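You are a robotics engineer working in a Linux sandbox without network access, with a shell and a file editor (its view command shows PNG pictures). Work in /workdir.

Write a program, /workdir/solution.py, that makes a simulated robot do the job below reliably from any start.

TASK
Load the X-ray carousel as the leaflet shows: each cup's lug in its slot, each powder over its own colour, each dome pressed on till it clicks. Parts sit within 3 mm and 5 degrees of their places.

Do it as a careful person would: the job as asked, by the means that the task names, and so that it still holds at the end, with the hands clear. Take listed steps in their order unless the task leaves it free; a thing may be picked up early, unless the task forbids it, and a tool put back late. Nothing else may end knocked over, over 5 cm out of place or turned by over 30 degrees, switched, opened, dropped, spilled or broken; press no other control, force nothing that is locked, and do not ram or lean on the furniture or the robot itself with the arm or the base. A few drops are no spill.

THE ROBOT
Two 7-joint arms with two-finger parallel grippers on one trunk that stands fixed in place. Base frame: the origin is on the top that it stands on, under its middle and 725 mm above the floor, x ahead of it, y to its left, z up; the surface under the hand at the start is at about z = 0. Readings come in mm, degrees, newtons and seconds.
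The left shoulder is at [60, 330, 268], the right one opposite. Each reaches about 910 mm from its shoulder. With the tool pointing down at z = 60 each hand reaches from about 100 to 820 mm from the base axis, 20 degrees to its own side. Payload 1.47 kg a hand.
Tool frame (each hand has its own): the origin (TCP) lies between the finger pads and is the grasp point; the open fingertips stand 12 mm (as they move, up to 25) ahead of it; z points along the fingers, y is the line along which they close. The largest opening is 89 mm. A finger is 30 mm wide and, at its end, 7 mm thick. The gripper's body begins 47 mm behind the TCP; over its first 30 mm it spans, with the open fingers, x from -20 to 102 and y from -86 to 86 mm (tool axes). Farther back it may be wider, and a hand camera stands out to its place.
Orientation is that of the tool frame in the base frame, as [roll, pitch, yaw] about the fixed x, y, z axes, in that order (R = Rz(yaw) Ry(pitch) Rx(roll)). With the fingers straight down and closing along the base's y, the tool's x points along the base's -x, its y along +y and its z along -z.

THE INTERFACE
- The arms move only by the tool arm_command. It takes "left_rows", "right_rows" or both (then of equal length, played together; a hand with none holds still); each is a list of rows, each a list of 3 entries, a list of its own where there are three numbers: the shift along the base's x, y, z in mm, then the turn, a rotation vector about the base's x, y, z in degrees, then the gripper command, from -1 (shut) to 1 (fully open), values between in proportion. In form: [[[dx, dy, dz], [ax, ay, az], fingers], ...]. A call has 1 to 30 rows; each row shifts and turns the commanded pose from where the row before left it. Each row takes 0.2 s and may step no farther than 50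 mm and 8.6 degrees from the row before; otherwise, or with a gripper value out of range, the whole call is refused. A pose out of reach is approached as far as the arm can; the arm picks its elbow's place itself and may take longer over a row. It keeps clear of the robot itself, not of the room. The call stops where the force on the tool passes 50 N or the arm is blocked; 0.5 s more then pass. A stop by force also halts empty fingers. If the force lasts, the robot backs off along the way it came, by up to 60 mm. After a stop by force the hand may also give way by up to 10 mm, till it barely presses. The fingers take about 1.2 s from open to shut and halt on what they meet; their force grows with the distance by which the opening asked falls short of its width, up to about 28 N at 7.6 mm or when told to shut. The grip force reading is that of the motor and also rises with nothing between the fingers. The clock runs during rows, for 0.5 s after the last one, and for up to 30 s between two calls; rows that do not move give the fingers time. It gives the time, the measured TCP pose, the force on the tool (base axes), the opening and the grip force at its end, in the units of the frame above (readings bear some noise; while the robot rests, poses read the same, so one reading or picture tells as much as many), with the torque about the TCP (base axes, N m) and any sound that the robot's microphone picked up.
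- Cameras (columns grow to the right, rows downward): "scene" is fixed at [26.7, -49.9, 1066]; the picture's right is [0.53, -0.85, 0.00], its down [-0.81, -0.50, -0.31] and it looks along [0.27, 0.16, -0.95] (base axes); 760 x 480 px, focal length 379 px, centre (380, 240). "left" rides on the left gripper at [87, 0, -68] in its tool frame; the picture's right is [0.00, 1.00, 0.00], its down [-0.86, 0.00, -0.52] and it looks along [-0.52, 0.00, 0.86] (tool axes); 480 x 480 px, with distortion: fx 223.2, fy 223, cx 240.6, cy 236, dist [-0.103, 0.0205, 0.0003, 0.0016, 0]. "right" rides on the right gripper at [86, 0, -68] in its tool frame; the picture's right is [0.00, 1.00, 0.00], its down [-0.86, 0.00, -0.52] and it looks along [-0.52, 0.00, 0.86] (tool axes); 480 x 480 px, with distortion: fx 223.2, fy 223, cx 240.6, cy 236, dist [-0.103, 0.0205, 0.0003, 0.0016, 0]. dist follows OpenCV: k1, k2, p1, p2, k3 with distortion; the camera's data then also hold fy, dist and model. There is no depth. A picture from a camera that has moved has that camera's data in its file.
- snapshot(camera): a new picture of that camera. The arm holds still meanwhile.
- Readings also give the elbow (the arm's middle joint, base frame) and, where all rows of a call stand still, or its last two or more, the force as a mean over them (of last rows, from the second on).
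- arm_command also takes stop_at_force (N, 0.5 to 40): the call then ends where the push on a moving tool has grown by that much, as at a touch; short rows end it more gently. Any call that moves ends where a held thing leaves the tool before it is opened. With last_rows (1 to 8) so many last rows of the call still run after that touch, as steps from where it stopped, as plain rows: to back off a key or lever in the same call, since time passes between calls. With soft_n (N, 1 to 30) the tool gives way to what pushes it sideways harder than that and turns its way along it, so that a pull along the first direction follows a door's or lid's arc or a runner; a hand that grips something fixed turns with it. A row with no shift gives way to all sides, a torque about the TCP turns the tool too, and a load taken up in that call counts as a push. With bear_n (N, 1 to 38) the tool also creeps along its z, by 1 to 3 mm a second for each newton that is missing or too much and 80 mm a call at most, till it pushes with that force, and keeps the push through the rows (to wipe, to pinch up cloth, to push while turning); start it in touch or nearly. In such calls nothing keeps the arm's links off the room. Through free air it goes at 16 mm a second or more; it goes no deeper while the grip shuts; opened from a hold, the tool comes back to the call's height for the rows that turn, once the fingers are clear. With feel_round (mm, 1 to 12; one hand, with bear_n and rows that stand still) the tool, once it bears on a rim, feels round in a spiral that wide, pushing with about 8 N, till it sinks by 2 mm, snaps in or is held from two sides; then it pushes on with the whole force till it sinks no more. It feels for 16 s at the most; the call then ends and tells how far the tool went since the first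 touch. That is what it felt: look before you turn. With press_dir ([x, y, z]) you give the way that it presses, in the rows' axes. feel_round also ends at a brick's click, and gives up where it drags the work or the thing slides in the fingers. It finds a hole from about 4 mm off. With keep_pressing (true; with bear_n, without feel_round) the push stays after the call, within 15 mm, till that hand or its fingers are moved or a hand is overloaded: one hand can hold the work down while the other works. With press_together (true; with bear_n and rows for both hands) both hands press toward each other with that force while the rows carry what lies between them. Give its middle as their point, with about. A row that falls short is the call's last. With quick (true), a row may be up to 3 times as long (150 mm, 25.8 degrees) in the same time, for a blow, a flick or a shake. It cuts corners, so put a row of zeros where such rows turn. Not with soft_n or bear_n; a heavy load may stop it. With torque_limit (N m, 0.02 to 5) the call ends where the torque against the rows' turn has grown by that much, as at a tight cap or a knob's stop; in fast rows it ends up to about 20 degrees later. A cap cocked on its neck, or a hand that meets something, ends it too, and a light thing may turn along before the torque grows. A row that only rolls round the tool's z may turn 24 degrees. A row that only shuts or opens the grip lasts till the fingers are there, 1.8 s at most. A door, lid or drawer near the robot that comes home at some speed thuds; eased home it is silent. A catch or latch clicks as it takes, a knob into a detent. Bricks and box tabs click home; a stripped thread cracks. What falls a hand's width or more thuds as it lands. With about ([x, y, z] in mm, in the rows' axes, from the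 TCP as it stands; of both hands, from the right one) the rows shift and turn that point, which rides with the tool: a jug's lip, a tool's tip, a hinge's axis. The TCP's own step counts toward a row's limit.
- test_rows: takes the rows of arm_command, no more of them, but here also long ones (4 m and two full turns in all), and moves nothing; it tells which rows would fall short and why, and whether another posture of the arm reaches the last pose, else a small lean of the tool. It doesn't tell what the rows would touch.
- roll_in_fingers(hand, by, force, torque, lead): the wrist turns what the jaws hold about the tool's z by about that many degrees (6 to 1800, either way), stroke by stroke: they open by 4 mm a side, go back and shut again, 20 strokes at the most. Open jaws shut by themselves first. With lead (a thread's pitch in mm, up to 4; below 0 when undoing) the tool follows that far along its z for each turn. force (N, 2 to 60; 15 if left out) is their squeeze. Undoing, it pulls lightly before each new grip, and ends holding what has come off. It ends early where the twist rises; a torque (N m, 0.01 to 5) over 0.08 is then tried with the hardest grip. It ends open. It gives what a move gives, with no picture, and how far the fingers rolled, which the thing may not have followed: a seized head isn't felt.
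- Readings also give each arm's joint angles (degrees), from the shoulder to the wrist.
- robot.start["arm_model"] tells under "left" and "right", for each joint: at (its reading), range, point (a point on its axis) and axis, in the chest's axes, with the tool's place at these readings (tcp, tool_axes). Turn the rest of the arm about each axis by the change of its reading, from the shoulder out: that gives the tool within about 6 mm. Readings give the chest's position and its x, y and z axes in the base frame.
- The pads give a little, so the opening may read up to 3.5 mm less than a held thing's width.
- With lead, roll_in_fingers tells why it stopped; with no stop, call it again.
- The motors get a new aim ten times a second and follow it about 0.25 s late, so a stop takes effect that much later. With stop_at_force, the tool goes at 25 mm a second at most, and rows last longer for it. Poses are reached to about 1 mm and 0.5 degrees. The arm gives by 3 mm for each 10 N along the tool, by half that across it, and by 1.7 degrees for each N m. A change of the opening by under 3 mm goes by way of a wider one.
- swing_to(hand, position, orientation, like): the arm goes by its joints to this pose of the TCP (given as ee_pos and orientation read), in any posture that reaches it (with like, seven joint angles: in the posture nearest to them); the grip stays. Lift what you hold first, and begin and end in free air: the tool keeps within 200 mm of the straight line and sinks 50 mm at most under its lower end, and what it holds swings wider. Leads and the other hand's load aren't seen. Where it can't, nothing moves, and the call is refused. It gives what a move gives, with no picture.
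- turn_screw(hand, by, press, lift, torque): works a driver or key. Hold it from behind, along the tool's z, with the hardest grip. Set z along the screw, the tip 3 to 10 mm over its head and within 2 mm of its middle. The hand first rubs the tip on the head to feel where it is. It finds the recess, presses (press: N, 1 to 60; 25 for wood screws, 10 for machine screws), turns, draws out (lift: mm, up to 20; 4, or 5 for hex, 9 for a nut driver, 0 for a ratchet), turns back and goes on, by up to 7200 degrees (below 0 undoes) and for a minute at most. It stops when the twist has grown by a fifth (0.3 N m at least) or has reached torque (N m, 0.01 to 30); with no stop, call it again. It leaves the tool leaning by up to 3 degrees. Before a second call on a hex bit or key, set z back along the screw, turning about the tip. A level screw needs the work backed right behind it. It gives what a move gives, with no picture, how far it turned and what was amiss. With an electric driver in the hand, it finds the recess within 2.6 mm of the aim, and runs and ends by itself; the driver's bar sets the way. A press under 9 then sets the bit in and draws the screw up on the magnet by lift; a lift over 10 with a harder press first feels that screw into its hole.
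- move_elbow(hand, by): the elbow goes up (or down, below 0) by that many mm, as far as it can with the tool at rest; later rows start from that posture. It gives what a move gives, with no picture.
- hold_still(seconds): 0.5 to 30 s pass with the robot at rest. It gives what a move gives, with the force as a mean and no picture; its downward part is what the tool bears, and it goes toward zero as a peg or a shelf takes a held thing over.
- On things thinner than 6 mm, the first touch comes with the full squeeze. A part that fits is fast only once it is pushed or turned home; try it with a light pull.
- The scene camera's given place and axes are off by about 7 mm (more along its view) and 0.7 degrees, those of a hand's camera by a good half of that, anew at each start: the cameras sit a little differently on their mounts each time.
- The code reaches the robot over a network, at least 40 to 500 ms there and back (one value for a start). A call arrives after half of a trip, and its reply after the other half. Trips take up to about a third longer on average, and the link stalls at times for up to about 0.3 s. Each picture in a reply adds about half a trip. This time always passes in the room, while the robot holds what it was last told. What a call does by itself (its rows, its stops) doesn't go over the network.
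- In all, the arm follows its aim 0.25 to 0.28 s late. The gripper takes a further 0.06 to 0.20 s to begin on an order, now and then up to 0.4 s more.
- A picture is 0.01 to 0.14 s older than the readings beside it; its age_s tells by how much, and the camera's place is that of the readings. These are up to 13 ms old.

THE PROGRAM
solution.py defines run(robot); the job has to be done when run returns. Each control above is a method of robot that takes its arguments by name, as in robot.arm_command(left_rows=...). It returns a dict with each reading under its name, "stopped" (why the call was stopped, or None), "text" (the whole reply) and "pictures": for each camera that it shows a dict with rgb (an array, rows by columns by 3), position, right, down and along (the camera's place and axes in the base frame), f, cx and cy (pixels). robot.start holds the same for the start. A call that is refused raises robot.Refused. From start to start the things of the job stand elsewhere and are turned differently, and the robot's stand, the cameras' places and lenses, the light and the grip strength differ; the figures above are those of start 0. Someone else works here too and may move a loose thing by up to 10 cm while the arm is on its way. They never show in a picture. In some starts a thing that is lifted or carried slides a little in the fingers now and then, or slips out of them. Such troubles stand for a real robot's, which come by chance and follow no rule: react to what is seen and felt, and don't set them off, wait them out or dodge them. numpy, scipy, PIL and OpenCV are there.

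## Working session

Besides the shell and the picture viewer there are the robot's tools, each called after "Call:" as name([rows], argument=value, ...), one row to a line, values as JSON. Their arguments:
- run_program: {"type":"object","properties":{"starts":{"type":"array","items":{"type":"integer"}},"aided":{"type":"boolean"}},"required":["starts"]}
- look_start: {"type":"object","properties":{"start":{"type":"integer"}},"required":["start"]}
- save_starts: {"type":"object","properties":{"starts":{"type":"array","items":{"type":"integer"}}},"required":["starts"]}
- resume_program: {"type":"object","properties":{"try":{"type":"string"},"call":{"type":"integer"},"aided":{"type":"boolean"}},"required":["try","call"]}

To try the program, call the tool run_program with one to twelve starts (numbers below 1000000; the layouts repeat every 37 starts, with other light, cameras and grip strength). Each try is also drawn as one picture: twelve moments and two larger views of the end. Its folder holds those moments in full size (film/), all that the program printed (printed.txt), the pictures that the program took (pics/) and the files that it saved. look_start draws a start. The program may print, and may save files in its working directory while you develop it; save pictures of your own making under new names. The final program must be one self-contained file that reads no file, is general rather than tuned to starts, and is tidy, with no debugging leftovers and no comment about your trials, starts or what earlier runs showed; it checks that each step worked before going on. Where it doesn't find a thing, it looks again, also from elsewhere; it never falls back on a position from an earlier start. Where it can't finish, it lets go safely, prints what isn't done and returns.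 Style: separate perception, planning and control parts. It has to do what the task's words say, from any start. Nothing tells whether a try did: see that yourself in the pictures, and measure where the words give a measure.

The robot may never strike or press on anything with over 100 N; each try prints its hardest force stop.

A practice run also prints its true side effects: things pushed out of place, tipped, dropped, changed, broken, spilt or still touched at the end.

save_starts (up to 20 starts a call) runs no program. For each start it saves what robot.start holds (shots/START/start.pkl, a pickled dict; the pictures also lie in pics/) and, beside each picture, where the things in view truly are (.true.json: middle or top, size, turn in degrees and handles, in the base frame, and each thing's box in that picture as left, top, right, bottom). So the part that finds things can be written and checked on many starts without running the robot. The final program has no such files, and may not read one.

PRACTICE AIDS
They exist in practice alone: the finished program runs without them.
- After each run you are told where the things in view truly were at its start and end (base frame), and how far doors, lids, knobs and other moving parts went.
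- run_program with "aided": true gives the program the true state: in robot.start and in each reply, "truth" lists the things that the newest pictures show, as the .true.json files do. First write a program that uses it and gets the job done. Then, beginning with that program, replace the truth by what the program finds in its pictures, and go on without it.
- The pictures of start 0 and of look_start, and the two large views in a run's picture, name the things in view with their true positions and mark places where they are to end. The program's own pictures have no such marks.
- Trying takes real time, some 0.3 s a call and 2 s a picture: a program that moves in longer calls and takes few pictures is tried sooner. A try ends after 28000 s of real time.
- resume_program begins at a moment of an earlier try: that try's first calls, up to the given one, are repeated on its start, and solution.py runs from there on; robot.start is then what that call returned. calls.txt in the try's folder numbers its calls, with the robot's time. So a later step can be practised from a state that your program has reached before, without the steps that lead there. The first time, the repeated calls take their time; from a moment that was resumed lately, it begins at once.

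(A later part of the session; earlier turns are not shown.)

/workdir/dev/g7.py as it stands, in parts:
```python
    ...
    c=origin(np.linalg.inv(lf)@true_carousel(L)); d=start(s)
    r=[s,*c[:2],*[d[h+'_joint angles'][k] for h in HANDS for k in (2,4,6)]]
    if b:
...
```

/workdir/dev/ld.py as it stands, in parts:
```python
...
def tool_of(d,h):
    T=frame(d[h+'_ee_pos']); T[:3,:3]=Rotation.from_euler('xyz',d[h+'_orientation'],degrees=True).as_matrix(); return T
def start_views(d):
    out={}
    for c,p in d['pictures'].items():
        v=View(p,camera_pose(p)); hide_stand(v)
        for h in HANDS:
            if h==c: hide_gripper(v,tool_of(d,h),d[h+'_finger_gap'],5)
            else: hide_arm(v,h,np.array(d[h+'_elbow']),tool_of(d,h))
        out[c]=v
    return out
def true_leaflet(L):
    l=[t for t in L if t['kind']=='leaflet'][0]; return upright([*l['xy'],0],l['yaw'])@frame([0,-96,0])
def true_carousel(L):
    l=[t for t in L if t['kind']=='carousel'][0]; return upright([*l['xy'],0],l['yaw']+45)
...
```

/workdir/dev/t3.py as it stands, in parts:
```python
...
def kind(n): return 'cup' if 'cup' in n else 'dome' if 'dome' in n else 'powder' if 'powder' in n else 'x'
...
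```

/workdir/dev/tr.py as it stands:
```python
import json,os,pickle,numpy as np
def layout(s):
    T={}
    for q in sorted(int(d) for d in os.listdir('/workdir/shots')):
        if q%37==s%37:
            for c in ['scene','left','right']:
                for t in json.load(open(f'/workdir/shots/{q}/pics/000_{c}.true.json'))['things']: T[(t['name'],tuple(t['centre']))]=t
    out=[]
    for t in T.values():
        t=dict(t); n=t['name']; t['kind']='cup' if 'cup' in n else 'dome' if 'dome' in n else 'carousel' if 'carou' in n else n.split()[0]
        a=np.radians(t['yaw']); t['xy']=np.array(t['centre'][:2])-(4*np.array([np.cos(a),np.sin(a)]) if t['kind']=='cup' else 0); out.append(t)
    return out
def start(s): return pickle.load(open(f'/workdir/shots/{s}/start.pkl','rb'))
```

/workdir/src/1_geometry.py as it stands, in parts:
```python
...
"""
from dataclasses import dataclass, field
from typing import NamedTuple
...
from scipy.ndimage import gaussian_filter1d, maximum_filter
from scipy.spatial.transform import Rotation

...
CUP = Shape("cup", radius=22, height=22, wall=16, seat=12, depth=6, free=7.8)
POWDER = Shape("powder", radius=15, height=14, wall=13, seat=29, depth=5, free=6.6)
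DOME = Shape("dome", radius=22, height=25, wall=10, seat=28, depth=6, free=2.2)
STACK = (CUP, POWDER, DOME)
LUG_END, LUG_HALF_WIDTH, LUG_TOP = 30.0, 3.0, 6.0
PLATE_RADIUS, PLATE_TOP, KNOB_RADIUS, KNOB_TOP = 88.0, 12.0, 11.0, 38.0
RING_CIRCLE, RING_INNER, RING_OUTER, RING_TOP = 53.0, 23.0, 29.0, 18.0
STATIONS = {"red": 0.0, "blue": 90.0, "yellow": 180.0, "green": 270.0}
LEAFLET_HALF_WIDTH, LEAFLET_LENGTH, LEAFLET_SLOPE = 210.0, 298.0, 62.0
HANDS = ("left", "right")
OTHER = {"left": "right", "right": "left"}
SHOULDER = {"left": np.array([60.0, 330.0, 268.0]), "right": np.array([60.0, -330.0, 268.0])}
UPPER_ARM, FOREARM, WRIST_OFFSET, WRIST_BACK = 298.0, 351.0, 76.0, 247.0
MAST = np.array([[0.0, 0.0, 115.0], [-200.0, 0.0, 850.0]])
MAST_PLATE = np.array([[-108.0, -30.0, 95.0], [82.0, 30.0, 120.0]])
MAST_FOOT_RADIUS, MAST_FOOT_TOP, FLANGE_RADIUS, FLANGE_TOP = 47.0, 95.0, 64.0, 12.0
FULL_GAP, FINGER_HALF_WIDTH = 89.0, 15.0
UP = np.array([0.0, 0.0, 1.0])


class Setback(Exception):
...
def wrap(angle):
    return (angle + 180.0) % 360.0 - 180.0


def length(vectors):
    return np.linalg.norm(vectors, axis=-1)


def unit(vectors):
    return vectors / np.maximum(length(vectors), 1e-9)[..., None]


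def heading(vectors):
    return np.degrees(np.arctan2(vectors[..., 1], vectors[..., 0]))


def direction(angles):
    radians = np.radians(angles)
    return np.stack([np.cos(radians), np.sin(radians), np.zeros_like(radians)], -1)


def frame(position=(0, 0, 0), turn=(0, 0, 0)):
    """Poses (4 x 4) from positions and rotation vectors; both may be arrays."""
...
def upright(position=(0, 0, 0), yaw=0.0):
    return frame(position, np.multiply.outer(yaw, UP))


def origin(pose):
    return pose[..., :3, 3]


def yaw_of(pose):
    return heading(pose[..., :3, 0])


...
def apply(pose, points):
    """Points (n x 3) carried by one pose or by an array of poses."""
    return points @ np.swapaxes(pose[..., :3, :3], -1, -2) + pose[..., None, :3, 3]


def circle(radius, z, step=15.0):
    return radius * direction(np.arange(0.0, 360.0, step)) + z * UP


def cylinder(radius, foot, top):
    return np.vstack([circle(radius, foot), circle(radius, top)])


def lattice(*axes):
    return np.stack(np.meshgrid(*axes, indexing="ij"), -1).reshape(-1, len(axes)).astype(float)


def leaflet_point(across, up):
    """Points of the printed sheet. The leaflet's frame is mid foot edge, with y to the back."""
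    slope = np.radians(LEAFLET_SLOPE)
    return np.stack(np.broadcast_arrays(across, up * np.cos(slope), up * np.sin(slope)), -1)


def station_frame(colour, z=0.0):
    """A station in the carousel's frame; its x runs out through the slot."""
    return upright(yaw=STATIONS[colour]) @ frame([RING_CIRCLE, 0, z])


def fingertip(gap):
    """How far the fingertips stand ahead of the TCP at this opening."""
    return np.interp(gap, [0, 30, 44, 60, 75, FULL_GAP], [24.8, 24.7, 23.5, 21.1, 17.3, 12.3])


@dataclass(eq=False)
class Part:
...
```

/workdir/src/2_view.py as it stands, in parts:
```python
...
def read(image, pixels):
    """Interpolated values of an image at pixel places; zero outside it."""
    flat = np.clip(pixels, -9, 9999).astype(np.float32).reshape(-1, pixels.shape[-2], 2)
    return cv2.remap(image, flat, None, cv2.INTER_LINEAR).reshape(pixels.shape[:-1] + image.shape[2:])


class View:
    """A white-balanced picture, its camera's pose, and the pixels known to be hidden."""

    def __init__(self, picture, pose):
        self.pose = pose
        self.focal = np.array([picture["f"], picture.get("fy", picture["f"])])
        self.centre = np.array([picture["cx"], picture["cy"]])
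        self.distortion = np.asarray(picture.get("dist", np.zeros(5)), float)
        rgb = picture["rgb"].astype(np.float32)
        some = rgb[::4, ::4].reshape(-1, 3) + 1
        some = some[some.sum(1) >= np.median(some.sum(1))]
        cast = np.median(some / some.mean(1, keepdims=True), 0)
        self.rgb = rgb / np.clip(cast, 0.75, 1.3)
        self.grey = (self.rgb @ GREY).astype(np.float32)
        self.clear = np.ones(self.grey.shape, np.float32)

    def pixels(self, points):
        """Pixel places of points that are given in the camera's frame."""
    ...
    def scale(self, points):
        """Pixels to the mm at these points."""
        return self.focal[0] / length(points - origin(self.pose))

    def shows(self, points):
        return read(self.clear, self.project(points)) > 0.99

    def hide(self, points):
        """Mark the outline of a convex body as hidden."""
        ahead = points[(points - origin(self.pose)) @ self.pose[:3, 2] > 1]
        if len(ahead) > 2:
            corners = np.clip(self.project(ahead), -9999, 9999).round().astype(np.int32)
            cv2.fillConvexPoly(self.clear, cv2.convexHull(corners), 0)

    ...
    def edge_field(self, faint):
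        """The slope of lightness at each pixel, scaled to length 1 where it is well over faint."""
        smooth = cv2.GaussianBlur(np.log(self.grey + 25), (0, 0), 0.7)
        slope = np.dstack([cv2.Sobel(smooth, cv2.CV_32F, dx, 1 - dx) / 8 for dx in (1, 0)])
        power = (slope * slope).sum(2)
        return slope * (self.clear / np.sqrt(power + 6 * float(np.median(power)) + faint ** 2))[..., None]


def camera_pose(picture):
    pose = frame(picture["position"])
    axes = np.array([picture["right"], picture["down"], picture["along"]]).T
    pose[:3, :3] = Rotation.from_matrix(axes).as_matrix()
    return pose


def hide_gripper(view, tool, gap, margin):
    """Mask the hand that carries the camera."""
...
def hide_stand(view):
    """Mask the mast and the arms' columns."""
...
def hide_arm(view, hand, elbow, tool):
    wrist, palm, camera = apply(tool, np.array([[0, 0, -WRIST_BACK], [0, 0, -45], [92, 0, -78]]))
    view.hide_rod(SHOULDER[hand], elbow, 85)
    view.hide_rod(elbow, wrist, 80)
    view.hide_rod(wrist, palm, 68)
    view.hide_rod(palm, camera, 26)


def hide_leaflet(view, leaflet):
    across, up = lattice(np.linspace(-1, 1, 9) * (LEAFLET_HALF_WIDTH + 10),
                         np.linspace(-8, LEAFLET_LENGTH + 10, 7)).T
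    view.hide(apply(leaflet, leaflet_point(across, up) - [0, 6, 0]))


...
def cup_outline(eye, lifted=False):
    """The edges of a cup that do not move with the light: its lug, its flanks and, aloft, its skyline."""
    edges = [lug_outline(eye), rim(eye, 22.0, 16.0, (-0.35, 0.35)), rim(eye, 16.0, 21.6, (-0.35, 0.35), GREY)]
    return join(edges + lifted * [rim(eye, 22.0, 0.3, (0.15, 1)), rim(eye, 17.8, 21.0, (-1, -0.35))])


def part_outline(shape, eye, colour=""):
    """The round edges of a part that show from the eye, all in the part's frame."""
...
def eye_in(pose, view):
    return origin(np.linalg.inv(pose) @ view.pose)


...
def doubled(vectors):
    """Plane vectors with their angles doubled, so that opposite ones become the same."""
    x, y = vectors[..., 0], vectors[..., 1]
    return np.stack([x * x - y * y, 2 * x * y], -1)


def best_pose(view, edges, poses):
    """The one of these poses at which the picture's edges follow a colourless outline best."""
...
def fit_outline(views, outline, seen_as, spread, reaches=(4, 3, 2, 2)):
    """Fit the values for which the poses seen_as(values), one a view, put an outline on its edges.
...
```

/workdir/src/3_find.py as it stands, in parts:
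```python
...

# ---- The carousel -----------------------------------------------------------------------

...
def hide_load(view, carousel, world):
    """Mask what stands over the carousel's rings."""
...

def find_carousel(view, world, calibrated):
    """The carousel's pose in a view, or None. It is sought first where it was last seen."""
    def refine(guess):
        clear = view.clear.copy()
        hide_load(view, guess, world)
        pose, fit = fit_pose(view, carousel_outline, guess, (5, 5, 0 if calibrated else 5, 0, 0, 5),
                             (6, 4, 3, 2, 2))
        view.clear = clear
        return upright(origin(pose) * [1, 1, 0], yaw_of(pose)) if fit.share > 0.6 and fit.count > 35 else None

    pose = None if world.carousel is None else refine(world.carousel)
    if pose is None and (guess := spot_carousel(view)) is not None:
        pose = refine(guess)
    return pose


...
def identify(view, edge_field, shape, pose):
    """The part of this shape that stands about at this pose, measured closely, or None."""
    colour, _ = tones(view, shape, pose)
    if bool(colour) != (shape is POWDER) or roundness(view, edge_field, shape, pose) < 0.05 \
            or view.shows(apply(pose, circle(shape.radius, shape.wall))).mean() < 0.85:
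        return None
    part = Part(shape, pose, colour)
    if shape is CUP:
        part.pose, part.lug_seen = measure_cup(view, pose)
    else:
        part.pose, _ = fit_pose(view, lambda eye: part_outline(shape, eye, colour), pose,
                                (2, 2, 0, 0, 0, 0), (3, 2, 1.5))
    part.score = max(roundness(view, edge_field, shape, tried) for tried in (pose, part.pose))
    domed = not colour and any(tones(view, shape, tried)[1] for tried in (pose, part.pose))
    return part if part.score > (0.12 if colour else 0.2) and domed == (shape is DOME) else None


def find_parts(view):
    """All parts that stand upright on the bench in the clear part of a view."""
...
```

```bash
cd /workdir; python3 - <<'EOF'
s=open('src/1_geometry.py').read()
i=s.index('@dataclass(eq=False)')
s=s[:i]+'''class Posture(NamedTuple):
    """One arm as it was last read."""
    tool: np.ndarray
    elbow: np.ndarray
    joints: np.ndarray
    gap: float


@dataclass(eq=False)
class Part:
    """A loose part as it was last seen."""
    shape: Shape
    pose: np.ndarray
    colour: str = ""
    lug_seen: bool = False
    score: float = 0.0
    error: float = 0.0      # how far off its place may be
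    failures: int = 0

    def __str__(self):
        return f"{self.colour} {self.shape.name}".strip()


@dataclass
class World:
    """All that is known about the bench."""
    leaflet: np.ndarray = None
    carousel: np.ndarray = None
    parts: list = field(default_factory=list)
    places: list = field(default_factory=list)      # where parts have stood: open bench for certain
    loaded: dict = field(default_factory=lambda: dict.fromkeys(STATIONS, 0))
    doubt: np.ndarray = field(default_factory=lambda: np.ones(len(BENCH_CELLS)))    # may a part hide here

    def seat(self, colour, shape):
        return self.carousel @ station_frame(colour, shape.seat)

    def stack_top(self, colour):
        return max([RING_TOP] + [shape.seat + shape.height for shape in STACK[:self.loaded[colour]]])

    def stations_for(self, shape, colour=""):
        """The stations that take such a part next."""
        return [station for station, count in self.loaded.items()
                if count == STACK.index(shape) and colour in ("", station)]

    def suspect(self, point):
        """Note that a part probably lies near this point."""
        self.doubt += 20 * np.exp(-(length((BENCH_CELLS - point)[:, :2]) / 90) ** 2)


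'''
s=s.replace("UP = np.array([0.0, 0.0, 1.0])\n","UP = np.array([0.0, 0.0, 1.0])\nBENCH_CELLS = np.array([[x, y, 0.0] for x in range(-100, 901, 25) for y in range(-900, 901, 25)])\n")
s=s.replace("from scipy.spatial.transform","from scipy.sparse.csgraph import dijkstra\nfrom scipy.spatial.transform")
s=s.replace("from dataclasses import","from copy import copy\nfrom dataclasses import")
open('src/1_geometry.py','w').write(s)
s=open('src/2_view.py').read()
s=s.replace('''    def __init__(self, picture, pose):
        self.pose = pose
''','''    def __init__(self, picture, pose, error=0.0):
        self.pose, self.error = pose, error
''').replace('''"""A white-balanced picture, its camera's pose, and the pixels known to be hidden."""','''"""A white-balanced picture, its camera's pose, the error that this may cause, and the hidden pixels."""')
open('src/2_view.py','w').write(s)
s=open('src/3_find.py').read()
s=s.replace("def find_carousel(view, world, calibrated):","def find_carousel(view, world):").replace("0 if calibrated else 5","5 if view.error else 0")
s=s.replace("    part = Part(shape, pose, colour)\n","    part = Part(shape, pose, colour, error=view.error + 1.5 / view.scale(origin(pose)) ** 2)\n")
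open('src/3_find.py','w').write(s)
EOF
sed -i 's/find_carousel(\(.*\),False)/find_carousel(\1)/' dev/*.py
cat > src/4_watch.py <<'EOF'
def measure_held(view, part, tool, grip):
    """The pose in the tool's frame of a part that was last held at grip, or None.

    Between two pads a part can slide along x and z, and turn about y and about its own axis.
    """
    def moved(values):
        x, z, pitch, spin = np.moveaxis(values, -1, 0)
        slide = frame(np.stack([x, 0 * x, z], -1), np.multiply.outer(pitch, [0, 1, 0]))
        return tool @ pinch @ slide @ np.linalg.inv(pinch) @ grip @ upright(yaw=spin)

    def outline(eye, colour=part.colour):
        return cup_outline(eye, lifted=True) if part.shape is CUP else part_outline(part.shape, eye, colour)

    pinch = frame(apply(grip, np.array([[0, 0, 0.75 * part.shape.wall]]))[0])
    to_camera, spread = np.linalg.inv(view.pose), (1.0, 1.0, 2.0, 3.0 if part.shape is CUP else 0.01)
    moves = lattice(np.arange(-7, 7.1), np.arange(-4, 7.1), np.arange(-24, 25, 4),
                    np.arange(-12, 13, 2) if part.shape is CUP else [0])
    fits = []
    for start in (grip, np.linalg.inv(tool) @ best_pose(view, outline(eye_in(tool @ grip, view), ""), moved(moves))):
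        grip = start
        fit = fit_outline([view], outline, lambda values: [to_camera @ moved(values)], spread, (3, 2, 2))
        fits.append((fit.share - 0.05 * len(fits), np.linalg.inv(tool) @ moved(fit.values)))
    share, grip = max(fits, key=lambda fit: fit[0])
    return grip if share > 0.45 else None


def measure_standing(view, part):
    """The part as it stands upright near its last pose, or None."""
    return identify(view, doubled(view.edge_field(faint=0.008)), part.shape, part.pose)


# ---- Keeping the world up to date ---------------------------------------------------------

def merge_parts(world, view, found):
    """Enter the parts found in a view, and strike those that it plainly shows to be gone."""
    def apart(pair):
        return length(origin(pair[0].pose) - origin(pair[1].pose))

    unmatched, new = list(world.parts), list(found)
    for old, seen in sorted(((old, seen) for old in world.parts for seen in found if str(old) == str(seen)), key=apart):
        if old in unmatched and seen in new and apart((old, seen)) < 22 + old.error + seen.error:
            unmatched.remove(old)
            new.remove(seen)
            moved = apart((old, seen)) > 1 + old.error + seen.error
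            if old.lug_seen and not seen.lug_seen and not moved:
                seen.pose, seen.lug_seen = upright(origin(seen.pose), yaw_of(old.pose)), True
            if moved or seen.error < old.error + 1:
                old.pose, old.lug_seen, old.error = seen.pose, seen.lug_seen, seen.error
            elif seen.lug_seen and not old.lug_seen:
                old.pose, old.lug_seen = upright(origin(old.pose), yaw_of(seen.pose)), True
            old.score = max(old.score, seen.score)
    for old in unmatched:
        around = apply(old.pose, cylinder(old.shape.radius + 5, 0, old.shape.height))
        if not view.error and view.scale(origin(old.pose)) > 0.85 and view.shows(around).all():
            world.parts.remove(old)
            world.suspect(origin(old.pose))
    world.parts += new
    world.places += [origin(part.pose) for part in found if part.score > 0.42 and part.error < 30]


class Cameras:
    """Takes pictures, masks the robot in them, and enters what they show in the world."""

    def __init__(self, robot, arms, world):
        self.robot, self.arms, self.world = robot, arms, world
        self.mounts = {hand: np.linalg.inv(arms[hand].tool) @ camera_pose(robot.start["pictures"][hand])
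                       for hand in HANDS}
        self.calibrated = set()

    def hand_view(self, hand, picture):
        """A hand camera's picture with only its own gripper masked."""
        posture, exact = self.arms[hand], hand in self.calibrated
        view = View(picture, posture.tool @ self.mounts[hand], 0 if exact else 12)
        hide_gripper(view, posture.tool, posture.gap, 2 if exact else 6)
        return view

    def view(self, camera, picture=None):
        picture = picture or self.robot.snapshot(camera=camera)["pictures"][camera]
        view = self.hand_view(camera, picture) if camera in HANDS else View(picture, camera_pose(picture), 25)
        hide_stand(view)
        for hand in HANDS:
            if hand != camera:
                hide_arm(view, hand, self.arms[hand].elbow, self.arms[hand].tool)
        if self.world.leaflet is not None:
            hide_leaflet(view, self.world.leaflet)
        return view

    def note_carousel(self, view):
        """Enter the carousel's pose if the view shows it, and tell whether it does."""
        known, pose = self.world.carousel, find_carousel(view, self.world)
        if pose is not None:
            error = view.error + 1.5 / view.scale(origin(pose)) ** 2
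            if known is None or error < 3 or length(origin(pose) - origin(known)) > error:
                self.world.carousel = pose
            view.hide(apply(pose, cylinder(PLATE_RADIUS + 2, 0, RING_TOP)))
            hide_load(view, pose, self.world)
        return pose is not None

    def note(self, view):
        """Enter all that a view shows of the bench."""
        world = self.world
        if not self.note_carousel(view) and world.carousel is not None:
            view.hide(apply(world.carousel, cylinder(PLATE_RADIUS + 2, 0, RING_TOP)))
            hide_load(view, world.carousel, world)
        merge_parts(world, view, [part for part in find_parts(view) if bench_prior(world, origin(part.pose)) > 0.02])
        world.doubt *= 1 - cell_quality(view)


def bench_prior(world, points):
    """How likely (up to 1) parts are to stand at these points: they are set out before the leaflet."""
    across, back, _ = ((points - origin(world.leaflet)) @ world.leaflet[:3, :3]).T
    return np.exp(-(across / 580) ** 4 - ((back + 220) / 320) ** 4)


def cell_quality(view):
    """How likely a view is to reveal a part in each cell of the bench."""
    corners = BENCH_CELLS[:, None] + circle(24, 12, 90.0)
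    return view.shows(corners).all(1) * np.interp(view.scale(BENCH_CELLS), [0.3, 0.45, 0.7], [0, 0.7, 0.95])


EOF
cat > src/5_plan.py <<'EOF'
# ======================================================================================
# Planning
# ======================================================================================

HOVER = 80.0            # how far the hand stands back from a part to look at it
PATH_MARGIN = 8.0
CLUTTER_TOP = 26.0      # parts that have not been seen stand no higher
MAX_SWIVEL = 155.0      # of the hand camera, from pointing away from the shoulder
MAX_LUG_ANGLE = 60.0    # between a held cup's lug and the hand camera, which has to see it


def tool_pose(position, yaw, lean=0.0):
    """The tool with its fingers down, its camera toward yaw, and its body leaning to the camera's side."""
    return upright(position, yaw) @ frame(turn=[180, 0, 0]) @ frame(turn=np.multiply.outer(lean, [0, -1, 0]))


def backed_off(tools, distance):
    return tools @ frame([0, 0, -distance])


def to_polar(hand, tools):
    """Tool poses as radius, azimuth and height about the shoulder, the camera's swivel, and the lean."""
    offset = origin(tools) - SHOULDER[hand]
    azimuth = heading(offset)
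    return np.stack([length(offset[..., :2]), azimuth, origin(tools)[..., 2],
                     wrap(heading(tools[..., :3, 1]) + 90 - azimuth),
                     -np.degrees(np.arcsin(tools[..., 2, 0]))], -1)


def from_polar(hand, polar):
    radius, azimuth, z, swivel, lean = np.moveaxis(polar, -1, 0)
    position = SHOULDER[hand] * [1, 1, 0] + radius[..., None] * direction(azimuth) + z[..., None] * UP
    return tool_pose(position, azimuth + swivel, lean)


def row_count(start, end):
    """How many rows it takes at an easy pace from one polar pose to another."""
    radius, azimuth, z, swivel, lean = np.moveaxis(end - start, -1, 0)
    arc = np.maximum(start[..., 0], end[..., 0]) * np.radians(azimuth)
    return np.hypot(np.sqrt(radius ** 2 + arc ** 2 + z ** 2) / 36, np.hypot(azimuth + swivel, lean) / 8)


def opening_for(shape):
    return 2 * shape.radius + 14


def carry_height(shape):
    """The least height of a carried part's foot that clears the carousel as it is then loaded."""
    return max(shape.seat + shape.height, KNOB_TOP) + 10


def hand_spheres(gap, shape=None, grip=None):
    """The gripper, and the part that it holds, as rows of centre and radius in the tool's frame."""
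    tip, half = fingertip(gap), gap / 2
    finger = np.array([[x, half + 3.5, tip - 3.5, 3.5] for x in (-11.5, -4, 4, 11.5)]
                      + [[x, half + 5, tip - 19, 7] for x in (-8, 8)]
                      + [[0, half + 10, tip - 42, 15], [0, half + 22, tip - 65, 17],
                         [0, half + 28, tip - 85, 17], [0, 28, -90, 42]])
    body = [[0, 0, -130, 52], [0, 0, -190, 52], [0, 0, -255, 55],
            [92, 0, -78, 22], [62, 0, -105, 14], [-60, 0, -115, 16]]
    load = np.c_[apply(grip, circle(shape.radius - 4, 7, 45.0)), np.full(8, 7)] if shape else np.empty((0, 4))
    return np.vstack([finger, finger * [1, -1, 1, 1], body, load])


def rod_distance(points, start, end):
    along = np.clip((points - start) @ (end - start) / length(end - start) ** 2, 0, 1)
    return length(points - start - along[..., None] * (end - start))


def solid_distance(excess):
    """Distance to a box or post from how far a point lies beyond its faces; below zero inside."""
    return length(np.maximum(excess, 0)) + np.minimum(excess.max(-1), 0)


class Space:
    """The room that one hand has to move in."""

    def __init__(self, world, arms, hand, spheres, without=None):
        self.hand, self.spheres, self.leaflet = hand, spheres, world.leaflet
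        self.posts = np.array([[*place[:2], radius, top] for place, radius, top in standing_things(world, without)])
        self.fences = room_fences(world)
        other = arms[OTHER[hand]]
        wrist, palm, camera = apply(other.tool, np.array([[0, 0, -WRIST_BACK], [0, 0, -40], [92, 0, -78]]))
        self.rods = [(*MAST, 25), (SHOULDER[OTHER[hand]], other.elbow, 95), (other.elbow, wrist, 90),
                     (wrist, palm, 85), (palm, camera, 35)]

    def slack(self, tools, floor=0.0):
        """For each tool pose, the distance to each obstacle and to each limit of the arm."""
        centres = apply(tools, self.spheres[:, :3])
        z = centres[..., 2:]
        beside = length(centres[..., None, :2] - self.posts[:, :2]) - self.posts[:, 2]
        across, back, _ = np.moveaxis((centres - origin(self.leaflet)) @ self.leaflet[:3, :3], -1, 0)
        _, depth, height = leaflet_point(0, LEAFLET_LENGTH)
        sheet = np.stack([np.abs(across) - LEAFLET_HALF_WIDTH, np.maximum(
            z[..., 0] - height, (z[..., 0] * depth - back * height) / LEAFLET_LENGTH)], -1)
        plate = np.maximum(MAST_PLATE[0] - centres, centres - MAST_PLATE[1])
        walls = [np.maximum((limits - centres @ normals.T).min(-1), z[..., 0] - top)
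                 for normals, limits, top in self.fences]
        distances = np.concatenate([
            z - floor, solid_distance(np.stack([beside, z - self.posts[:, 3]], -1)),
            np.stack([solid_distance(sheet) - 14, solid_distance(plate) - 4, *walls,
                      *(rod_distance(centres, start, end) - radius for start, end, radius in self.rods)], -1)], -1)
        return np.concatenate([(distances - self.spheres[:, 3:]).min(-2), reach_slack(self.hand, tools)], -1)

    def clearance(self, tools, floor=0.0):
        return self.slack(tools, floor).min(-1)

    def approach_clearance(self, tools, distance):
        """The least room, the bench aside, on the straight way back from each of these poses."""
        return np.min([self.clearance(backed_off(tools, part * distance), -99) for part in (0, 0.3, 0.6, 1)], 0)


def standing_things(world, without):
    """Place, radius and height of all round things, but for one part or station."""
    yield MAST[0], MAST_FOOT_RADIUS + 3, MAST_FOOT_TOP
    for shoulder in SHOULDER.values():
        yield shoulder, FLANGE_RADIUS + 3, FLANGE_TOP + 3
        yield shoulder, 58, 340
    for part in world.parts:
        if part is not without and part.error < 10:
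            yield origin(part.pose), part.shape.radius, origin(part.pose)[2] + part.shape.height
            if part.lug_seen:
                yield apply(part.pose, np.array([[LUG_END - 4, 0, 0]]))[0], 5, origin(part.pose)[2] + LUG_TOP
    if world.carousel is not None:
        yield origin(world.carousel), PLATE_RADIUS, PLATE_TOP
        yield origin(world.carousel), KNOB_RADIUS, KNOB_TOP
        for colour in STATIONS:
            if colour != without:
                centre = origin(world.seat(colour, CUP))
                yield centre, RING_OUTER, RING_TOP
                yield centre, CUP.radius, world.stack_top(colour)


def room_fences(world):
    """Normals, limits and heights of fences inside which no wall or furnishing can be.

    The bench runs about along the leaflet. Walls can only lie beyond the leaflet, the robot and the
    parts; low things such as boxes may stand nearer, along the back.
    """
    def fence(angles, supports, top):
        normals = direction(yaw_of(world.leaflet) + np.array(angles, float))
        return normals, np.max([point @ normals.T + room for points, room in supports for point in points], 0), top

    def corners(half_width, back):
        return apply(world.leaflet, lattice([-half_width, half_width], [back], [0]))

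    walls = [(corners(LEAFLET_HALF_WIDTH, 190), 10), (corners(680, -200), 0),
             (SHOULDER.values(), 220), (world.places, 160)]
    boxes = [(corners(LEAFLET_HALF_WIDTH, 50), 0), (corners(680, -200), 0), (world.places, 60)]
    return [fence([-20, 0, 20, 70, 80, 90, 100, 110, 160, 180, 200], walls, 2000),
            fence([70, 80, 90, 100, 110], boxes, 68)]


def reach_slack(hand, tools):
    """How far the arm is from being too stretched, too folded, or too twisted at these poses."""
    axis = tools[..., :3, 2]
    wrist = origin(tools) - WRIST_BACK * axis - SHOULDER[hand]
    outward = unit(wrist * [1, 1, 0])
    joint = wrist - WRIST_OFFSET * unit(outward - axis * (outward * axis).sum(-1, keepdims=True))
    swivel = wrap(heading(tools[..., :3, 1]) + 90 - heading(wrist))
    return np.stack([ARM_LENGTH - 14 - length(joint), length(wrist[..., :2]) - 200,
                     MAX_SWIVEL - np.abs(swivel), MAX_SWIVEL - np.abs(to_polar(hand, tools)[..., 3])], -1)


def plan_path(space, posture, goal, rng):
    """Tool poses, one a row, on a free way to the goal; None where none is found.

    The way is sought over random poses in between, and its legs are checked only when they are wanted.
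    """
    def leg(first, second, density=1.0):
        count = int(density * costs[first, second]) + 1
        return from_polar(space.hand, np.linspace(nodes[first], nodes[second], count + 1)[1:])

    ends = to_polar(space.hand, np.array([posture.tool, goal]))
    if abs(ends[0, 3]) > MAX_SWIVEL:
        twist = posture.joints[6] * np.sign(SHOULDER[space.hand][1])
        ends[0, 3] = twist + wrap(ends[0, 3] - twist)
    needed = np.minimum(space.slack(from_polar(space.hand, ends), CLUTTER_TOP).min(0) - 1, PATH_MARGIN)
    vias = ends[0] + (ends[1] - ends[0]) * (rng.uniform(-0.2, 1.2, (500, 1)) + rng.normal(0, 0.25, (500, 5))).clip(0, 1)
    scatter = rng.normal(0, [130, 20, 110, 30, 4], (500, 5)) * rng.uniform(0, 1, (500, 1))
    vias += np.where([0, 0, 1, 0, 0], np.abs(scatter) * rng.integers(0, 2, (500, 1)), scatter)
    nodes = np.vstack([ends, vias[space.clearance(from_polar(space.hand, vias), CLUTTER_TOP) > PATH_MARGIN][:150]])
    costs = row_count(nodes[:, None], nodes[None]) + 0.01
    graph, checked = costs + 1 + 0.05 * np.maximum(nodes[:, 2] - ends[:, 2].max(), 0), set()
    for _ in range(900):
        _, previous = dijkstra(graph, indices=0, return_predecessors=True)
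        if previous[1] < 0:
            break
        route = [1]
        while route[0] != 0:
            route.insert(0, previous[route[0]])
        legs = list(zip(route, route[1:]))
        for pair in set(legs) - checked:
            checked.add(pair)
            if (space.slack(leg(*pair, density=2.5), CLUTTER_TOP) < needed).any():
                graph[pair] = 0
        if all(graph[pair] for pair in legs):
            return np.concatenate([leg(*pair) for pair in legs])
    return None


EOF
sed -i 's/UPPER_ARM, FOREARM, WRIST_OFFSET, WRIST_BACK = 298.0, 351.0, 76.0, 247.0/ARM_LENGTH, WRIST_OFFSET, WRIST_BACK = 649.0, 76.0, 247.0/' src/1_geometry.py
cat > src/6_choose.py <<'EOF'
# ---- Choosing grasps, places and viewpoints -----------------------------------------------

class Grasp(NamedTuple):
    """A way to pick up a part. Without a station, the part has to be set down somewhere handier."""
    cost: float
    hand: str
    part: Part
    tool: np.ndarray
    station: str


def pose_cost(space, tools, approach):
    """What speaks against working at these poses, counted in rows of travel; infinite if they are blocked."""
    room = space.approach_clearance(tools, approach)
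    radius, _, _, swivel, lean = np.moveaxis(to_polar(space.hand, tools), -1, 0)
    cost = 1.5 * np.maximum(10 - room, 0) + np.maximum(radius - 520, 0) / 12 + (swivel / 70) ** 2 + np.abs(lean)
    return np.where(room > 1, cost, np.inf)


def grip_poses(part, yaws, leans):
    """Tool poses that take a part by its wall. A leaning tool grips near its fingertips' low corner."""
    shape = part.shape
    off_centre = np.clip(leans / 2, -7, 7)
    lowest = np.where((leans == 0) | (shape is CUP), shape.free, DOME.free)
    height = lowest + (FINGER_HALF_WIDTH - np.abs(off_centre)) * np.abs(np.sin(np.radians(leans)))
    to_tcp = np.stack(np.broadcast_arrays(-off_centre, 0, -fingertip(2 * shape.radius)), -1)
    return part.pose @ tool_pose(np.multiply.outer(height, UP), yaws, leans) @ frame(to_tcp)


def seat_poses(world, station, shape, grip):
    """The tool poses that put a part, held at grip, in its place; for all but a cup any turn will do."""
    turns = upright(yaw=np.zeros(1) if shape is CUP else np.arange(0, 360, 10.0))
    return world.seat(station, shape) @ turns @ np.linalg.inv(grip)


def direct_grasps(world, arms, hand, part):
    """Upright grasps from which this hand can put the part in its place."""
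    spheres = hand_spheres(opening_for(part.shape))
    yaws = np.linspace(-MAX_LUG_ANGLE, MAX_LUG_ANGLE, 13) if part.shape is CUP else np.arange(0, 360, 10.0)
    tools = grip_poses(part, yaws, 0 * yaws)
    polar = to_polar(hand, tools)
    picking = pose_cost(Space(world, arms, hand, spheres, part), tools, HOVER) \
        + row_count(to_polar(hand, arms[hand].tool), polar) + (part.shape is CUP) * (yaws / 18) ** 2
    if not np.isfinite(picking).any():
        return
    grips = np.linalg.inv(tools) @ part.pose
    for station in world.stations_for(part.shape, part.colour):
        seats = seat_poses(world, station, part.shape, grips if part.shape is CUP else grips[0])
        placing = pose_cost(Space(world, arms, hand, spheres, station), seats, HOVER) \
            + row_count(polar[:, None], to_polar(hand, seats))
        costs = picking + (placing.diagonal() if part.shape is CUP else placing.min(1))
        yield from (Grasp(cost, hand, part, tool, station) for cost, tool in zip(costs, tools))


def relay_grasps(world, arms, hand, part):
    """All grasps, leaning ones too, by which this hand can lift the part."""
    tools = grip_poses(part, *lattice(np.arange(0, 360, 10), np.arange(-36, 37, 6)).T)
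    costs = pose_cost(Space(world, arms, hand, hand_spheres(opening_for(part.shape)), part), tools, HOVER) \
        + row_count(to_polar(hand, arms[hand].tool), to_polar(hand, tools)) / 2
    return (Grasp(cost + 120, hand, part, tool, "") for cost, tool in zip(costs, tools))


def plan_grasps(world, arms, parts, busy_hand):
    """The possible grasps of these parts, the best first. Changing hands and doubtful parts cost extra."""
    def rank(grasp):
        return grasp.cost + 40 * (grasp.hand != busy_hand) + 150 * max(0.45 - grasp.part.score, 0) \
            + 60 * grasp.part.failures

    grasps = [grasp for part in parts for hand in HANDS for kind in (direct_grasps, relay_grasps)
              for grasp in kind(world, arms, hand, part) if np.isfinite(grasp.cost)]
    return sorted(grasps, key=rank)


def cheapest_first(poses, costs):
    return [poses[index] for index in np.argsort(costs) if np.isfinite(costs[index])]


def plan_seating(world, arms, hand, station, shape, grip):
    """Tool poses that put the held part in its place, the best first."""
    seats = seat_poses(world, station, shape, grip)
    space = Space(world, arms, hand, hand_spheres(opening_for(shape)), station)
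    return cheapest_first(seats, pose_cost(space, seats, HOVER)
                          + row_count(to_polar(hand, arms[hand].tool), to_polar(hand, seats)))


def plan_resting(world, arms, hand, shape, grip):
    """Tool poses that stand the held part on open bench, handy for an arm that reaches the carousel."""
    def distance(point):
        return length((BENCH_CELLS - point)[:, :2])

    bench = cv2.convexHull(np.float32([*world.places, *SHOULDER.values(), origin(world.carousel)])[:, :2].copy())
    on_bench = np.array([cv2.pointPolygonTest(bench, cell[:2], False) >= 0 for cell in BENCH_CELLS])
    room = np.min([distance(origin(world.carousel)) - PLATE_RADIUS, distance(MAST[0]) - 130,
                   (origin(world.leaflet) - BENCH_CELLS) @ world.leaflet[:3, 1] - 50,
                   *(distance(origin(part.pose)) - part.shape.radius - part.error for part in world.parts)], 0)
    loader = min(HANDS, key=lambda name: length(origin(world.carousel) - SHOULDER[name]))
    costs = distance(origin(arms[hand].tool)) / 36 + distance(origin(world.carousel)) / 72 \
        + np.maximum(np.abs(distance(SHOULDER[loader]) - 430) - 170, 0) + np.maximum(75 - room, 0)
    spots = cheapest_first(BENCH_CELLS, np.where(on_bench & (room > 45), costs, np.inf))[:25]
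    tools = (upright(np.reshape(spots, (-1, 1, 3)), np.arange(0, 360, 15.0)) @ np.linalg.inv(grip)).reshape(-1, 4, 4)
    space = Space(world, arms, hand, hand_spheres(opening_for(shape)))
    return cheapest_first(tools, pose_cost(space, tools, HOVER) + np.arange(len(tools)) / 60
                          + row_count(to_polar(hand, arms[hand].tool), to_polar(hand, tools)))


def free_poses(world, arms, hand, polar):
    """Those of these polar poses that are well clear of everything, and the rows to each."""
    tools = from_polar(hand, polar)
    free = Space(world, arms, hand, hand_spheres(arms[hand].gap)).clearance(tools, CLUTTER_TOP) > 2 * PATH_MARGIN
    return tools[free], row_count(to_polar(hand, arms[hand].tool), polar[free])


def plan_parking(world, arms, hand):
    """Poses in which an idle arm is out of the other's way, the best first."""
    outward = np.sign(SHOULDER[hand][1])
    tools, rows = free_poses(world, arms, hand, lattice(
        [260, 320], outward * np.arange(-60, 61, 10), [300, 360], np.arange(-120, 121, 30), [0]))
    between = (SHOULDER[OTHER[hand]] + origin(world.leaflet)) / 2
    return cheapest_first(tools, rows - length((origin(tools) - between)[:, :2]) / 8)


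def foresee(view, tool, tools):
    """The views that a hand camera, now at tool, would have from other tool poses."""
    for pose in tools @ np.linalg.inv(tool) @ view.pose:
        moved = copy(view)
        moved.pose = pose
        yield moved


def plan_search(world, arms, views, busy_hand, rng):
    """Hands and poses from which most of the doubtful bench shows, the best first."""
    weights = world.doubt * bench_prior(world, BENCH_CELLS)
    options = []
    for hand, view in views.items():
        grid = lattice([260, 400, 540], np.arange(-100, 101, 25), [170, 320], [-110, 0, 110], [0])
        tools, rows = free_poses(world, arms, hand, grid + rng.uniform(-1, 1, grid.shape) * [30, 12, 20, 25, 0])
        gains = np.array([weights @ cell_quality(seen) for seen in foresee(view, arms[hand].tool, tools)])
        worth = gains / (rows + (60 if hand == busy_hand else 100))
        options += [(value, hand, tool) for value, tool in zip(worth, tools)]
    return [option[1:] for option in sorted(options, key=lambda option: -option[0])]


def plan_inspection(world, arms, hand, view, swivel, height, offset):
    """Poses near the wished one from which the hand camera sees the carousel, the best first."""
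    wished = to_polar(hand, tool_pose(origin(world.carousel) + offset + height * UP, 0))
    wished[3] = swivel
    polar = wished + lattice([-160, -120, -80, -40, 0, 40, 80], [-8, 0, 8], [0, 40], np.arange(-60, 61, 20), [0])
    tools, _ = free_poses(world, arms, hand, polar)
    rings = apply(world.carousel, circle(RING_CIRCLE + 15, RING_TOP))
    shown = np.array([seen.shows(rings).mean() for seen in foresee(view, arms[hand].tool, tools)])
    return cheapest_first(tools, row_count(wished, to_polar(hand, tools)) + 40 * np.maximum(0.8 - shown, 0))


EOF
cat > dev/p1.py <<'EOF'
from ld import *
def posture(d,h): return Posture(tool_of(d,h),np.array(d[h+'_elbow']),np.array(d[h+'_joint angles']),d[h+'_finger_gap'])
def true_world(s):
    L=layout(s); w=World(true_leaflet(L),true_carousel(L))
    for t in L:
        if t['kind'] in ('box','leaflet','carousel'): continue
        sh=CUP if t['kind']=='cup' else DOME if t['kind']=='dome' else POWDER
        w.parts.append(Part(sh,upright([*t['xy'],0],t['yaw']),t['kind'] if sh is POWDER else '',sh is CUP,.8,1)); w.places.append(np.array([*t['xy'],0]))
    return w
def at(h,tool,gap=58):
    az=heading(origin(tool)-SHOULDER[h]); return Posture(tool,SHOULDER[h]+[0,0,285]-90*direction(az),np.zeros(7),gap)
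if __name__=='__main__':
  rng=np.random.default_rng(0)
  for s in range(int(sys.argv[1]),int(sys.argv[2])):
    d=start(s); w=true_world(s); arms={h:posture(d,h) for h in HANDS}; o=f'{s}'; park={}; tp=0;tg=0
    def go(h,goal,sph=None,wo=None):
        global tp
        t0=time.time(); p=plan_path(Space(w,arms,h,hand_spheres(arms[h].gap) if sph is None else sph,wo),arms[h],goal,rng); tp=max(tp,time.time()-t0); arms[h]=at(h,goal); return '' if p is not None else '!PATH'
    for h in HANDS:
        park[h]=plan_parking(w,arms,h)[0]; o+=f" {to_polar(h,park[h])[1]:.0f}"+go(h,park[h])
    busy='left'
    for sh in STACK:
        while w.stations_for(sh):
            P=[p for p in w.parts if p.shape is sh]
            t0=time.time(); G=plan_grasps(w,{h:at(h,park[h]) for h in HANDS},P,busy); tg=max(tg,time.time()-t0)
            if not G:
                if P: o+=f' NOGRASP{[origin(p.pose)[:2].round().tolist() for p in P]}'
                for c in w.stations_for(sh): w.loaded[c]+=1
                break
            g=G[0]; h=g.hand
            if h!=busy: o+=go(busy,plan_parking(w,arms,busy)[0]); busy=h
            o+=' '+h[0]+go(h,backed_off(g.tool,HOVER)); grip=np.linalg.inv(g.tool)@g.part.pose; w.parts.remove(g.part)
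            H=carry_height(sh); arms[h]=at(h,backed_off(g.tool,H/-g.tool[2,2])); sph=hand_spheres(2*sh.radius,sh,grip)
            if g.station:
                T=plan_seating(w,arms,h,g.station,sh,grip)[0]; o+=go(h,frame([0,0,H-sh.seat])@T,sph); w.loaded[g.station]+=1
            else:
                T=plan_resting(w,arms,h,sh,grip)[0]; o+=f"[{sh.name[0]}{origin(g.part.pose)[:2].round().astype(int).tolist()} {to_polar(h,g.tool)[4]:.0f}]".replace(' ','')+go(h,frame([0,0,H])@T,sph); g.part.pose=T@grip; g.part.failures+=.1; w.parts.append(g.part)
                if g.part.failures>.25: o+='LOOP'; w.parts.remove(g.part)
            arms[h]=at(h,backed_off(T,HOVER))
    print(o,f'{tp:.1f} {tg:.1f}')
EOF
cd dev; python3 -c "import ld"; (OMP_NUM_THREADS=1 python3 p1.py 0 18 >/tmp/a & sleep 2; OMP_NUM_THREADS=1 python3 p1.py 18 37 >/tmp/b; wait); cat /tmp/a /tmp/b
```

```text
  File "<stdin>", line 62
    ''').replace('''"""A white-balanced picture, its camera's pose, and the pixels known to be hidden."""','''"""A white-balanced picture, its camera's pose, the error that this may cause, and the hidden pixels."""')
                                                                                                                                                                                                                      ^
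SyntaxError: unterminated string literal (detected at line 62)
Traceback (most recent call last):
  File "/workdir/dev/p1.py", line 15, in <module>
    d=start(s); w=true_world(s); arms={h:posture(d,h) for h in HANDS}; o=f'{s}'; park={}; tp=0;tg=0
                  ~~~~~~~~~~^^^
  File "/workdir/dev/p1.py", line 8, in true_world
    w.parts.append(Part(sh,upright([*t['xy'],0],t['yaw']),t['kind'] if sh is POWDER else '',sh is CUP,.8,1)); w.places.append(np.array([*t['xy'],0]))
                                                                                                              ^^^^^^^^
AttributeError: 'World' object has no attribute 'places'
Traceback (most recent call last):
  File "/workdir/dev/p1.py", line 15, in <module>
    d=start(s); w=true_world(s); arms={h:posture(d,h) for h in HANDS}; o=f'{s}'; park={}; tp=0;tg=0
                  ~~~~~~~~~~^^^
  File "/workdir/dev/p1.py", line 8, in true_world
    w.parts.append(Part(sh,upright([*t['xy'],0],t['yaw']),t['kind'] if sh is POWDER else '',sh is CUP,.8,1)); w.places.append(np.array([*t['xy'],0]))
                                                                                                              ^^^^^^^^
AttributeError: 'World' object has no attribute 'places'
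```

```bash
cd /workdir; cat > dev/ed.py <<'EOF'
def rep(f,*pairs):
    p='/workdir/src/'+f; s=open(p).read()
    for a,b in zip(pairs[::2],pairs[1::2]):
        assert a in s,(f,a[:60]); s=s.replace(a,b)
    open(p,'w').write(s)
def cut(f,start,end,new):
    p='/workdir/src/'+f; s=open(p).read(); i=s.index(start); j=s.index(end,i+1) if end else len(s)
    open(p,'w').write(s[:i]+new+s[j:])
EOF
cd dev; python3 - <<'EOF'
from ed import *
cut('1_geometry.py','@dataclass(eq=False)',None,'''class Posture(NamedTuple):
    """One arm as it was last read."""
    tool: np.ndarray
    elbow: np.ndarray
    joints: np.ndarray
    gap: float


@dataclass(eq=False)
class Part:
    """A loose part as it was last seen."""
    shape: Shape
    pose: np.ndarray
    colour: str = ""
    lug_seen: bool = False
    score: float = 0.0
    error: float = 0.0      # how far off its place may be
    failures: int = 0

    def __str__(self):
        return f"{self.colour} {self.shape.name}".strip()


@dataclass
class World:
    """All that is known about the bench."""
    leaflet: np.ndarray = None
    carousel: np.ndarray = None
    parts: list = field(default_factory=list)
    places: list = field(default_factory=list)      # where parts have stood: open bench for certain
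    loaded: dict = field(default_factory=lambda: dict.fromkeys(STATIONS, 0))
    doubt: np.ndarray = field(default_factory=lambda: np.ones(len(BENCH_CELLS)))    # may a part hide here

    def seat(self, colour, shape):
        return self.carousel @ station_frame(colour, shape.seat)

    def stack_top(self, colour):
        return max([RING_TOP] + [shape.seat + shape.height for shape in STACK[:self.loaded[colour]]])

    def stations_for(self, shape, colour=""):
        """The stations that take such a part next."""
        return [station for station, count in self.loaded.items()
                if count == STACK.index(shape) and colour in ("", station)]

    def suspect(self, point):
        """Note that a part probably lies near this point."""
        self.doubt += 20 * np.exp(-(length((BENCH_CELLS - point)[:, :2]) / 90) ** 2)


''')
rep('1_geometry.py',"UP = np.array([0.0, 0.0, 1.0])\n","UP = np.array([0.0, 0.0, 1.0])\nBENCH_CELLS = np.array([[x, y, 0.0] for x in range(-100, 901, 25) for y in range(-900, 901, 25)])\n",
"from scipy.spatial.transform","from scipy.sparse.csgraph import dijkstra\nfrom scipy.spatial.transform","from dataclasses import","from copy import copy\nfrom dataclasses import")
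rep('2_view.py',"    def __init__(self, picture, pose):\n        self.pose = pose\n","    def __init__(self, picture, pose, error=0.0):\n        self.pose, self.error = pose, error\n",
"its camera's pose, and the pixels known to be hidden","its camera's pose, the error that this may cause, and the hidden pixels")
rep('3_find.py',"def find_carousel(view, world, calibrated):","def find_carousel(view, world):","0 if calibrated else 5","5 if view.error else 0",
"    part = Part(shape, pose, colour)\n","    part = Part(shape, pose, colour, error=view.error + 1.5 / view.scale(origin(pose)) ** 2)\n")
EOF
python3 -c "import ld"; (OMP_NUM_THREADS=1 python3 p1.py 0 18 >/tmp/a & sleep 2; OMP_NUM_THREADS=1 python3 p1.py 18 37 >/tmp/b; wait); cat /tmp/a /tmp/b
```

```text
0 60 -20 l l l[c[236,403]6] l l l l l l l l l 0.1 1.6
1 60 -20 l l l l[c[64,221]24] l l l l l l l l r 0.1 1.9
2 20 -60 l l[c[105,-175]-6] l l[c[193,296]18] r l[c[187,416]18] l[c[200,250]12] l[c[200,225]12]LOOP l r r[p[242,-409]6] r r[p[78,-37]30] r r r r l 0.1 1.7
3 40 -50 l l l l[c[124,23]6] l r r r r[p[118,-400]30] r r l l l[d[187,-293]-12] l 0.2 1.7
4 -10 -60 l l l[c[113,218]24] r r r r r r r r r 0.1 1.3
5 60 -10 l l l l[c[105,474]18] l l l l l l l l l 0.1 1.7
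6 60 -10 l l l l l r r[p[97,-16]24] r r[p[161,326]24] r r r l l[d[209,417]12] l 0.1 1.7
7 -10 -60 l l l r r r r r r r r 0.1 1.6
8 20 -60 l l l l[c[102,62]6] l l r r r[p[156,-476]12] r r r r r 0.1 1.7
9 -10 -60 l l l l[c[50,-217]18] l l r r r r r r r[d[103,217]18] r[d[75,200]-12] r[d[75,200]-12]LOOP 0.4 1.7
10 60 -20 l l l l[c[135,426]24] l l l l l l l l l 0.1 1.6
11 60 -20 l l r r[c[73,213]18] r r r r r r l l l[d[147,-239]12] l 0.1 1.7
12 -10 -60 l l r r r r r r r r l l[d[108,-48]12] l 0.1 1.8
13 60 0 l l l l l l l l l l l l 0.1 1.6
14 60 -20 l l l r r r r r r l l l[d[83,-214]18] l[d[100,-200]6] l 0.1 1.6
15 60 -20 l l l l l l l l l l l l[d[170,475]12] l 0.1 1.6
16 60 20 l l l l[c[164,292]24] l l l l[p[44,162]12] l l l l 0.1 1.6
17 60 -20 l l l l[c[194,342]18] l l l l l[p[178,-402]-18] l l l r r[d[-5,-213]18] r[d[100,-200]18] l 0.1 1.6
18 60 10 l l l l[c[817,337]-18] l l l r r[p[113,-51]12] r r l l[d[19,167]12] l l[d[794,499]-18] l 0.1 1.8
19 60 -20 l l l l l l l r r r l 0.1 1.8
20 50 -40 l l l l[c[253,285]-6] l[c[325,300]-0] l[c[325,300]-0]LOOP l l l l[p[145,-235]12] l l l l r 0.2 1.9
21 50 -40 l l l r r r r r[p[229,-358]12] r r r l l 0.1 1.8
22 60 10 l l l l l r r r r r l l[d[820,464]-18] l 0.1 1.6
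23 40 -50 l l r r[c[121,30]12] r r r r[p[317,-404]-0] r[p[325,-425]-0] r[p[325,-425]0]LOOP r[p[213,-412]12] r r r r l 0.1 1.7
24 60 -10 l l l l[c[49,450]24] l[c[150,575]0] l[c[150,575]0]LOOP l l l r r r l l[d[211,401]12] l[d[300,450]-0] l[d[300,450]-0]LOOP 0.2 1.7
25 60 -10 l l l l l l l l l l[d[153,412]24] l l[d[136,240]24] l 0.1 1.4
26 10 -60 l l l l[c[105,165]12] l[c[125,175]12] l[c[125,175]12]LOOP r r r[p[59,-712]-0] r[p[191,-506]-0] r[p[150,-575]-0] r[p[75,-700]-0] r[p[150,-575]-0]LOOP r[p[75,-700]0]LOOP r r l l 0.2 1.8
27 0 -60 l r r r[c[218,125]-0] r[c[225,125]-0] r[c[225,125]-0]LOOP r r[p[349,-502]-0] r[p[275,-500]0] r[p[275,-500]-0]LOOP r[p[115,-253]30] r r r r r[d[274,218]-6] r[d[275,175]-0] r[d[275,150]-0]LOOP 0.1 1.7
28 50 -40!PATH l l r l[c[232,432]6] l l l l r r r r l 1.8 1.7
29 60 -10 l l l r r r r r[p[127,249]24] r r r l l 0.1 1.7
30 60 10 l l l[c[390,349]-0] l[c[375,350]-0] l[c[375,350]-0]LOOP l[c[707,270]6] l[c[550,375]0] l[c[550,375]-0]LOOP l l[p[104,-62]6] r r[p[43,155]-6] r r r l l[d[513,264]-0] l[d[450,300]-0] l[d[450,300]-0]LOOP 0.5 1.6
31 10 -60 l l l l[c[101,-17]24] l l l r r r r r r[d[146,-240]24] r 0.1 1.6
32 60 10 l l l r r r r[p[275,-121]12] r r[p[97,229]24] r r l l l[d[155,273]24] l 0.1 1.7
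33 60 -30 l l l l l l l l l l r l[d[204,449]6] l 0.1 1.6
34 60 -10 l l l l[c[197,403]18] l l l l l[p[104,-48]12] l l l r l[d[97,449]24] l 0.1 1.7
35 30 -60 l l l l l l r r[p[558,-333]18] r r r l l[d[188,294]18] l 0.3 1.5
36 60 -30 l l l[c[-24,204]18] l l l l[p[92,-35]24] l l[p[61,72]-30] l l l l r 0.2 1.4
```

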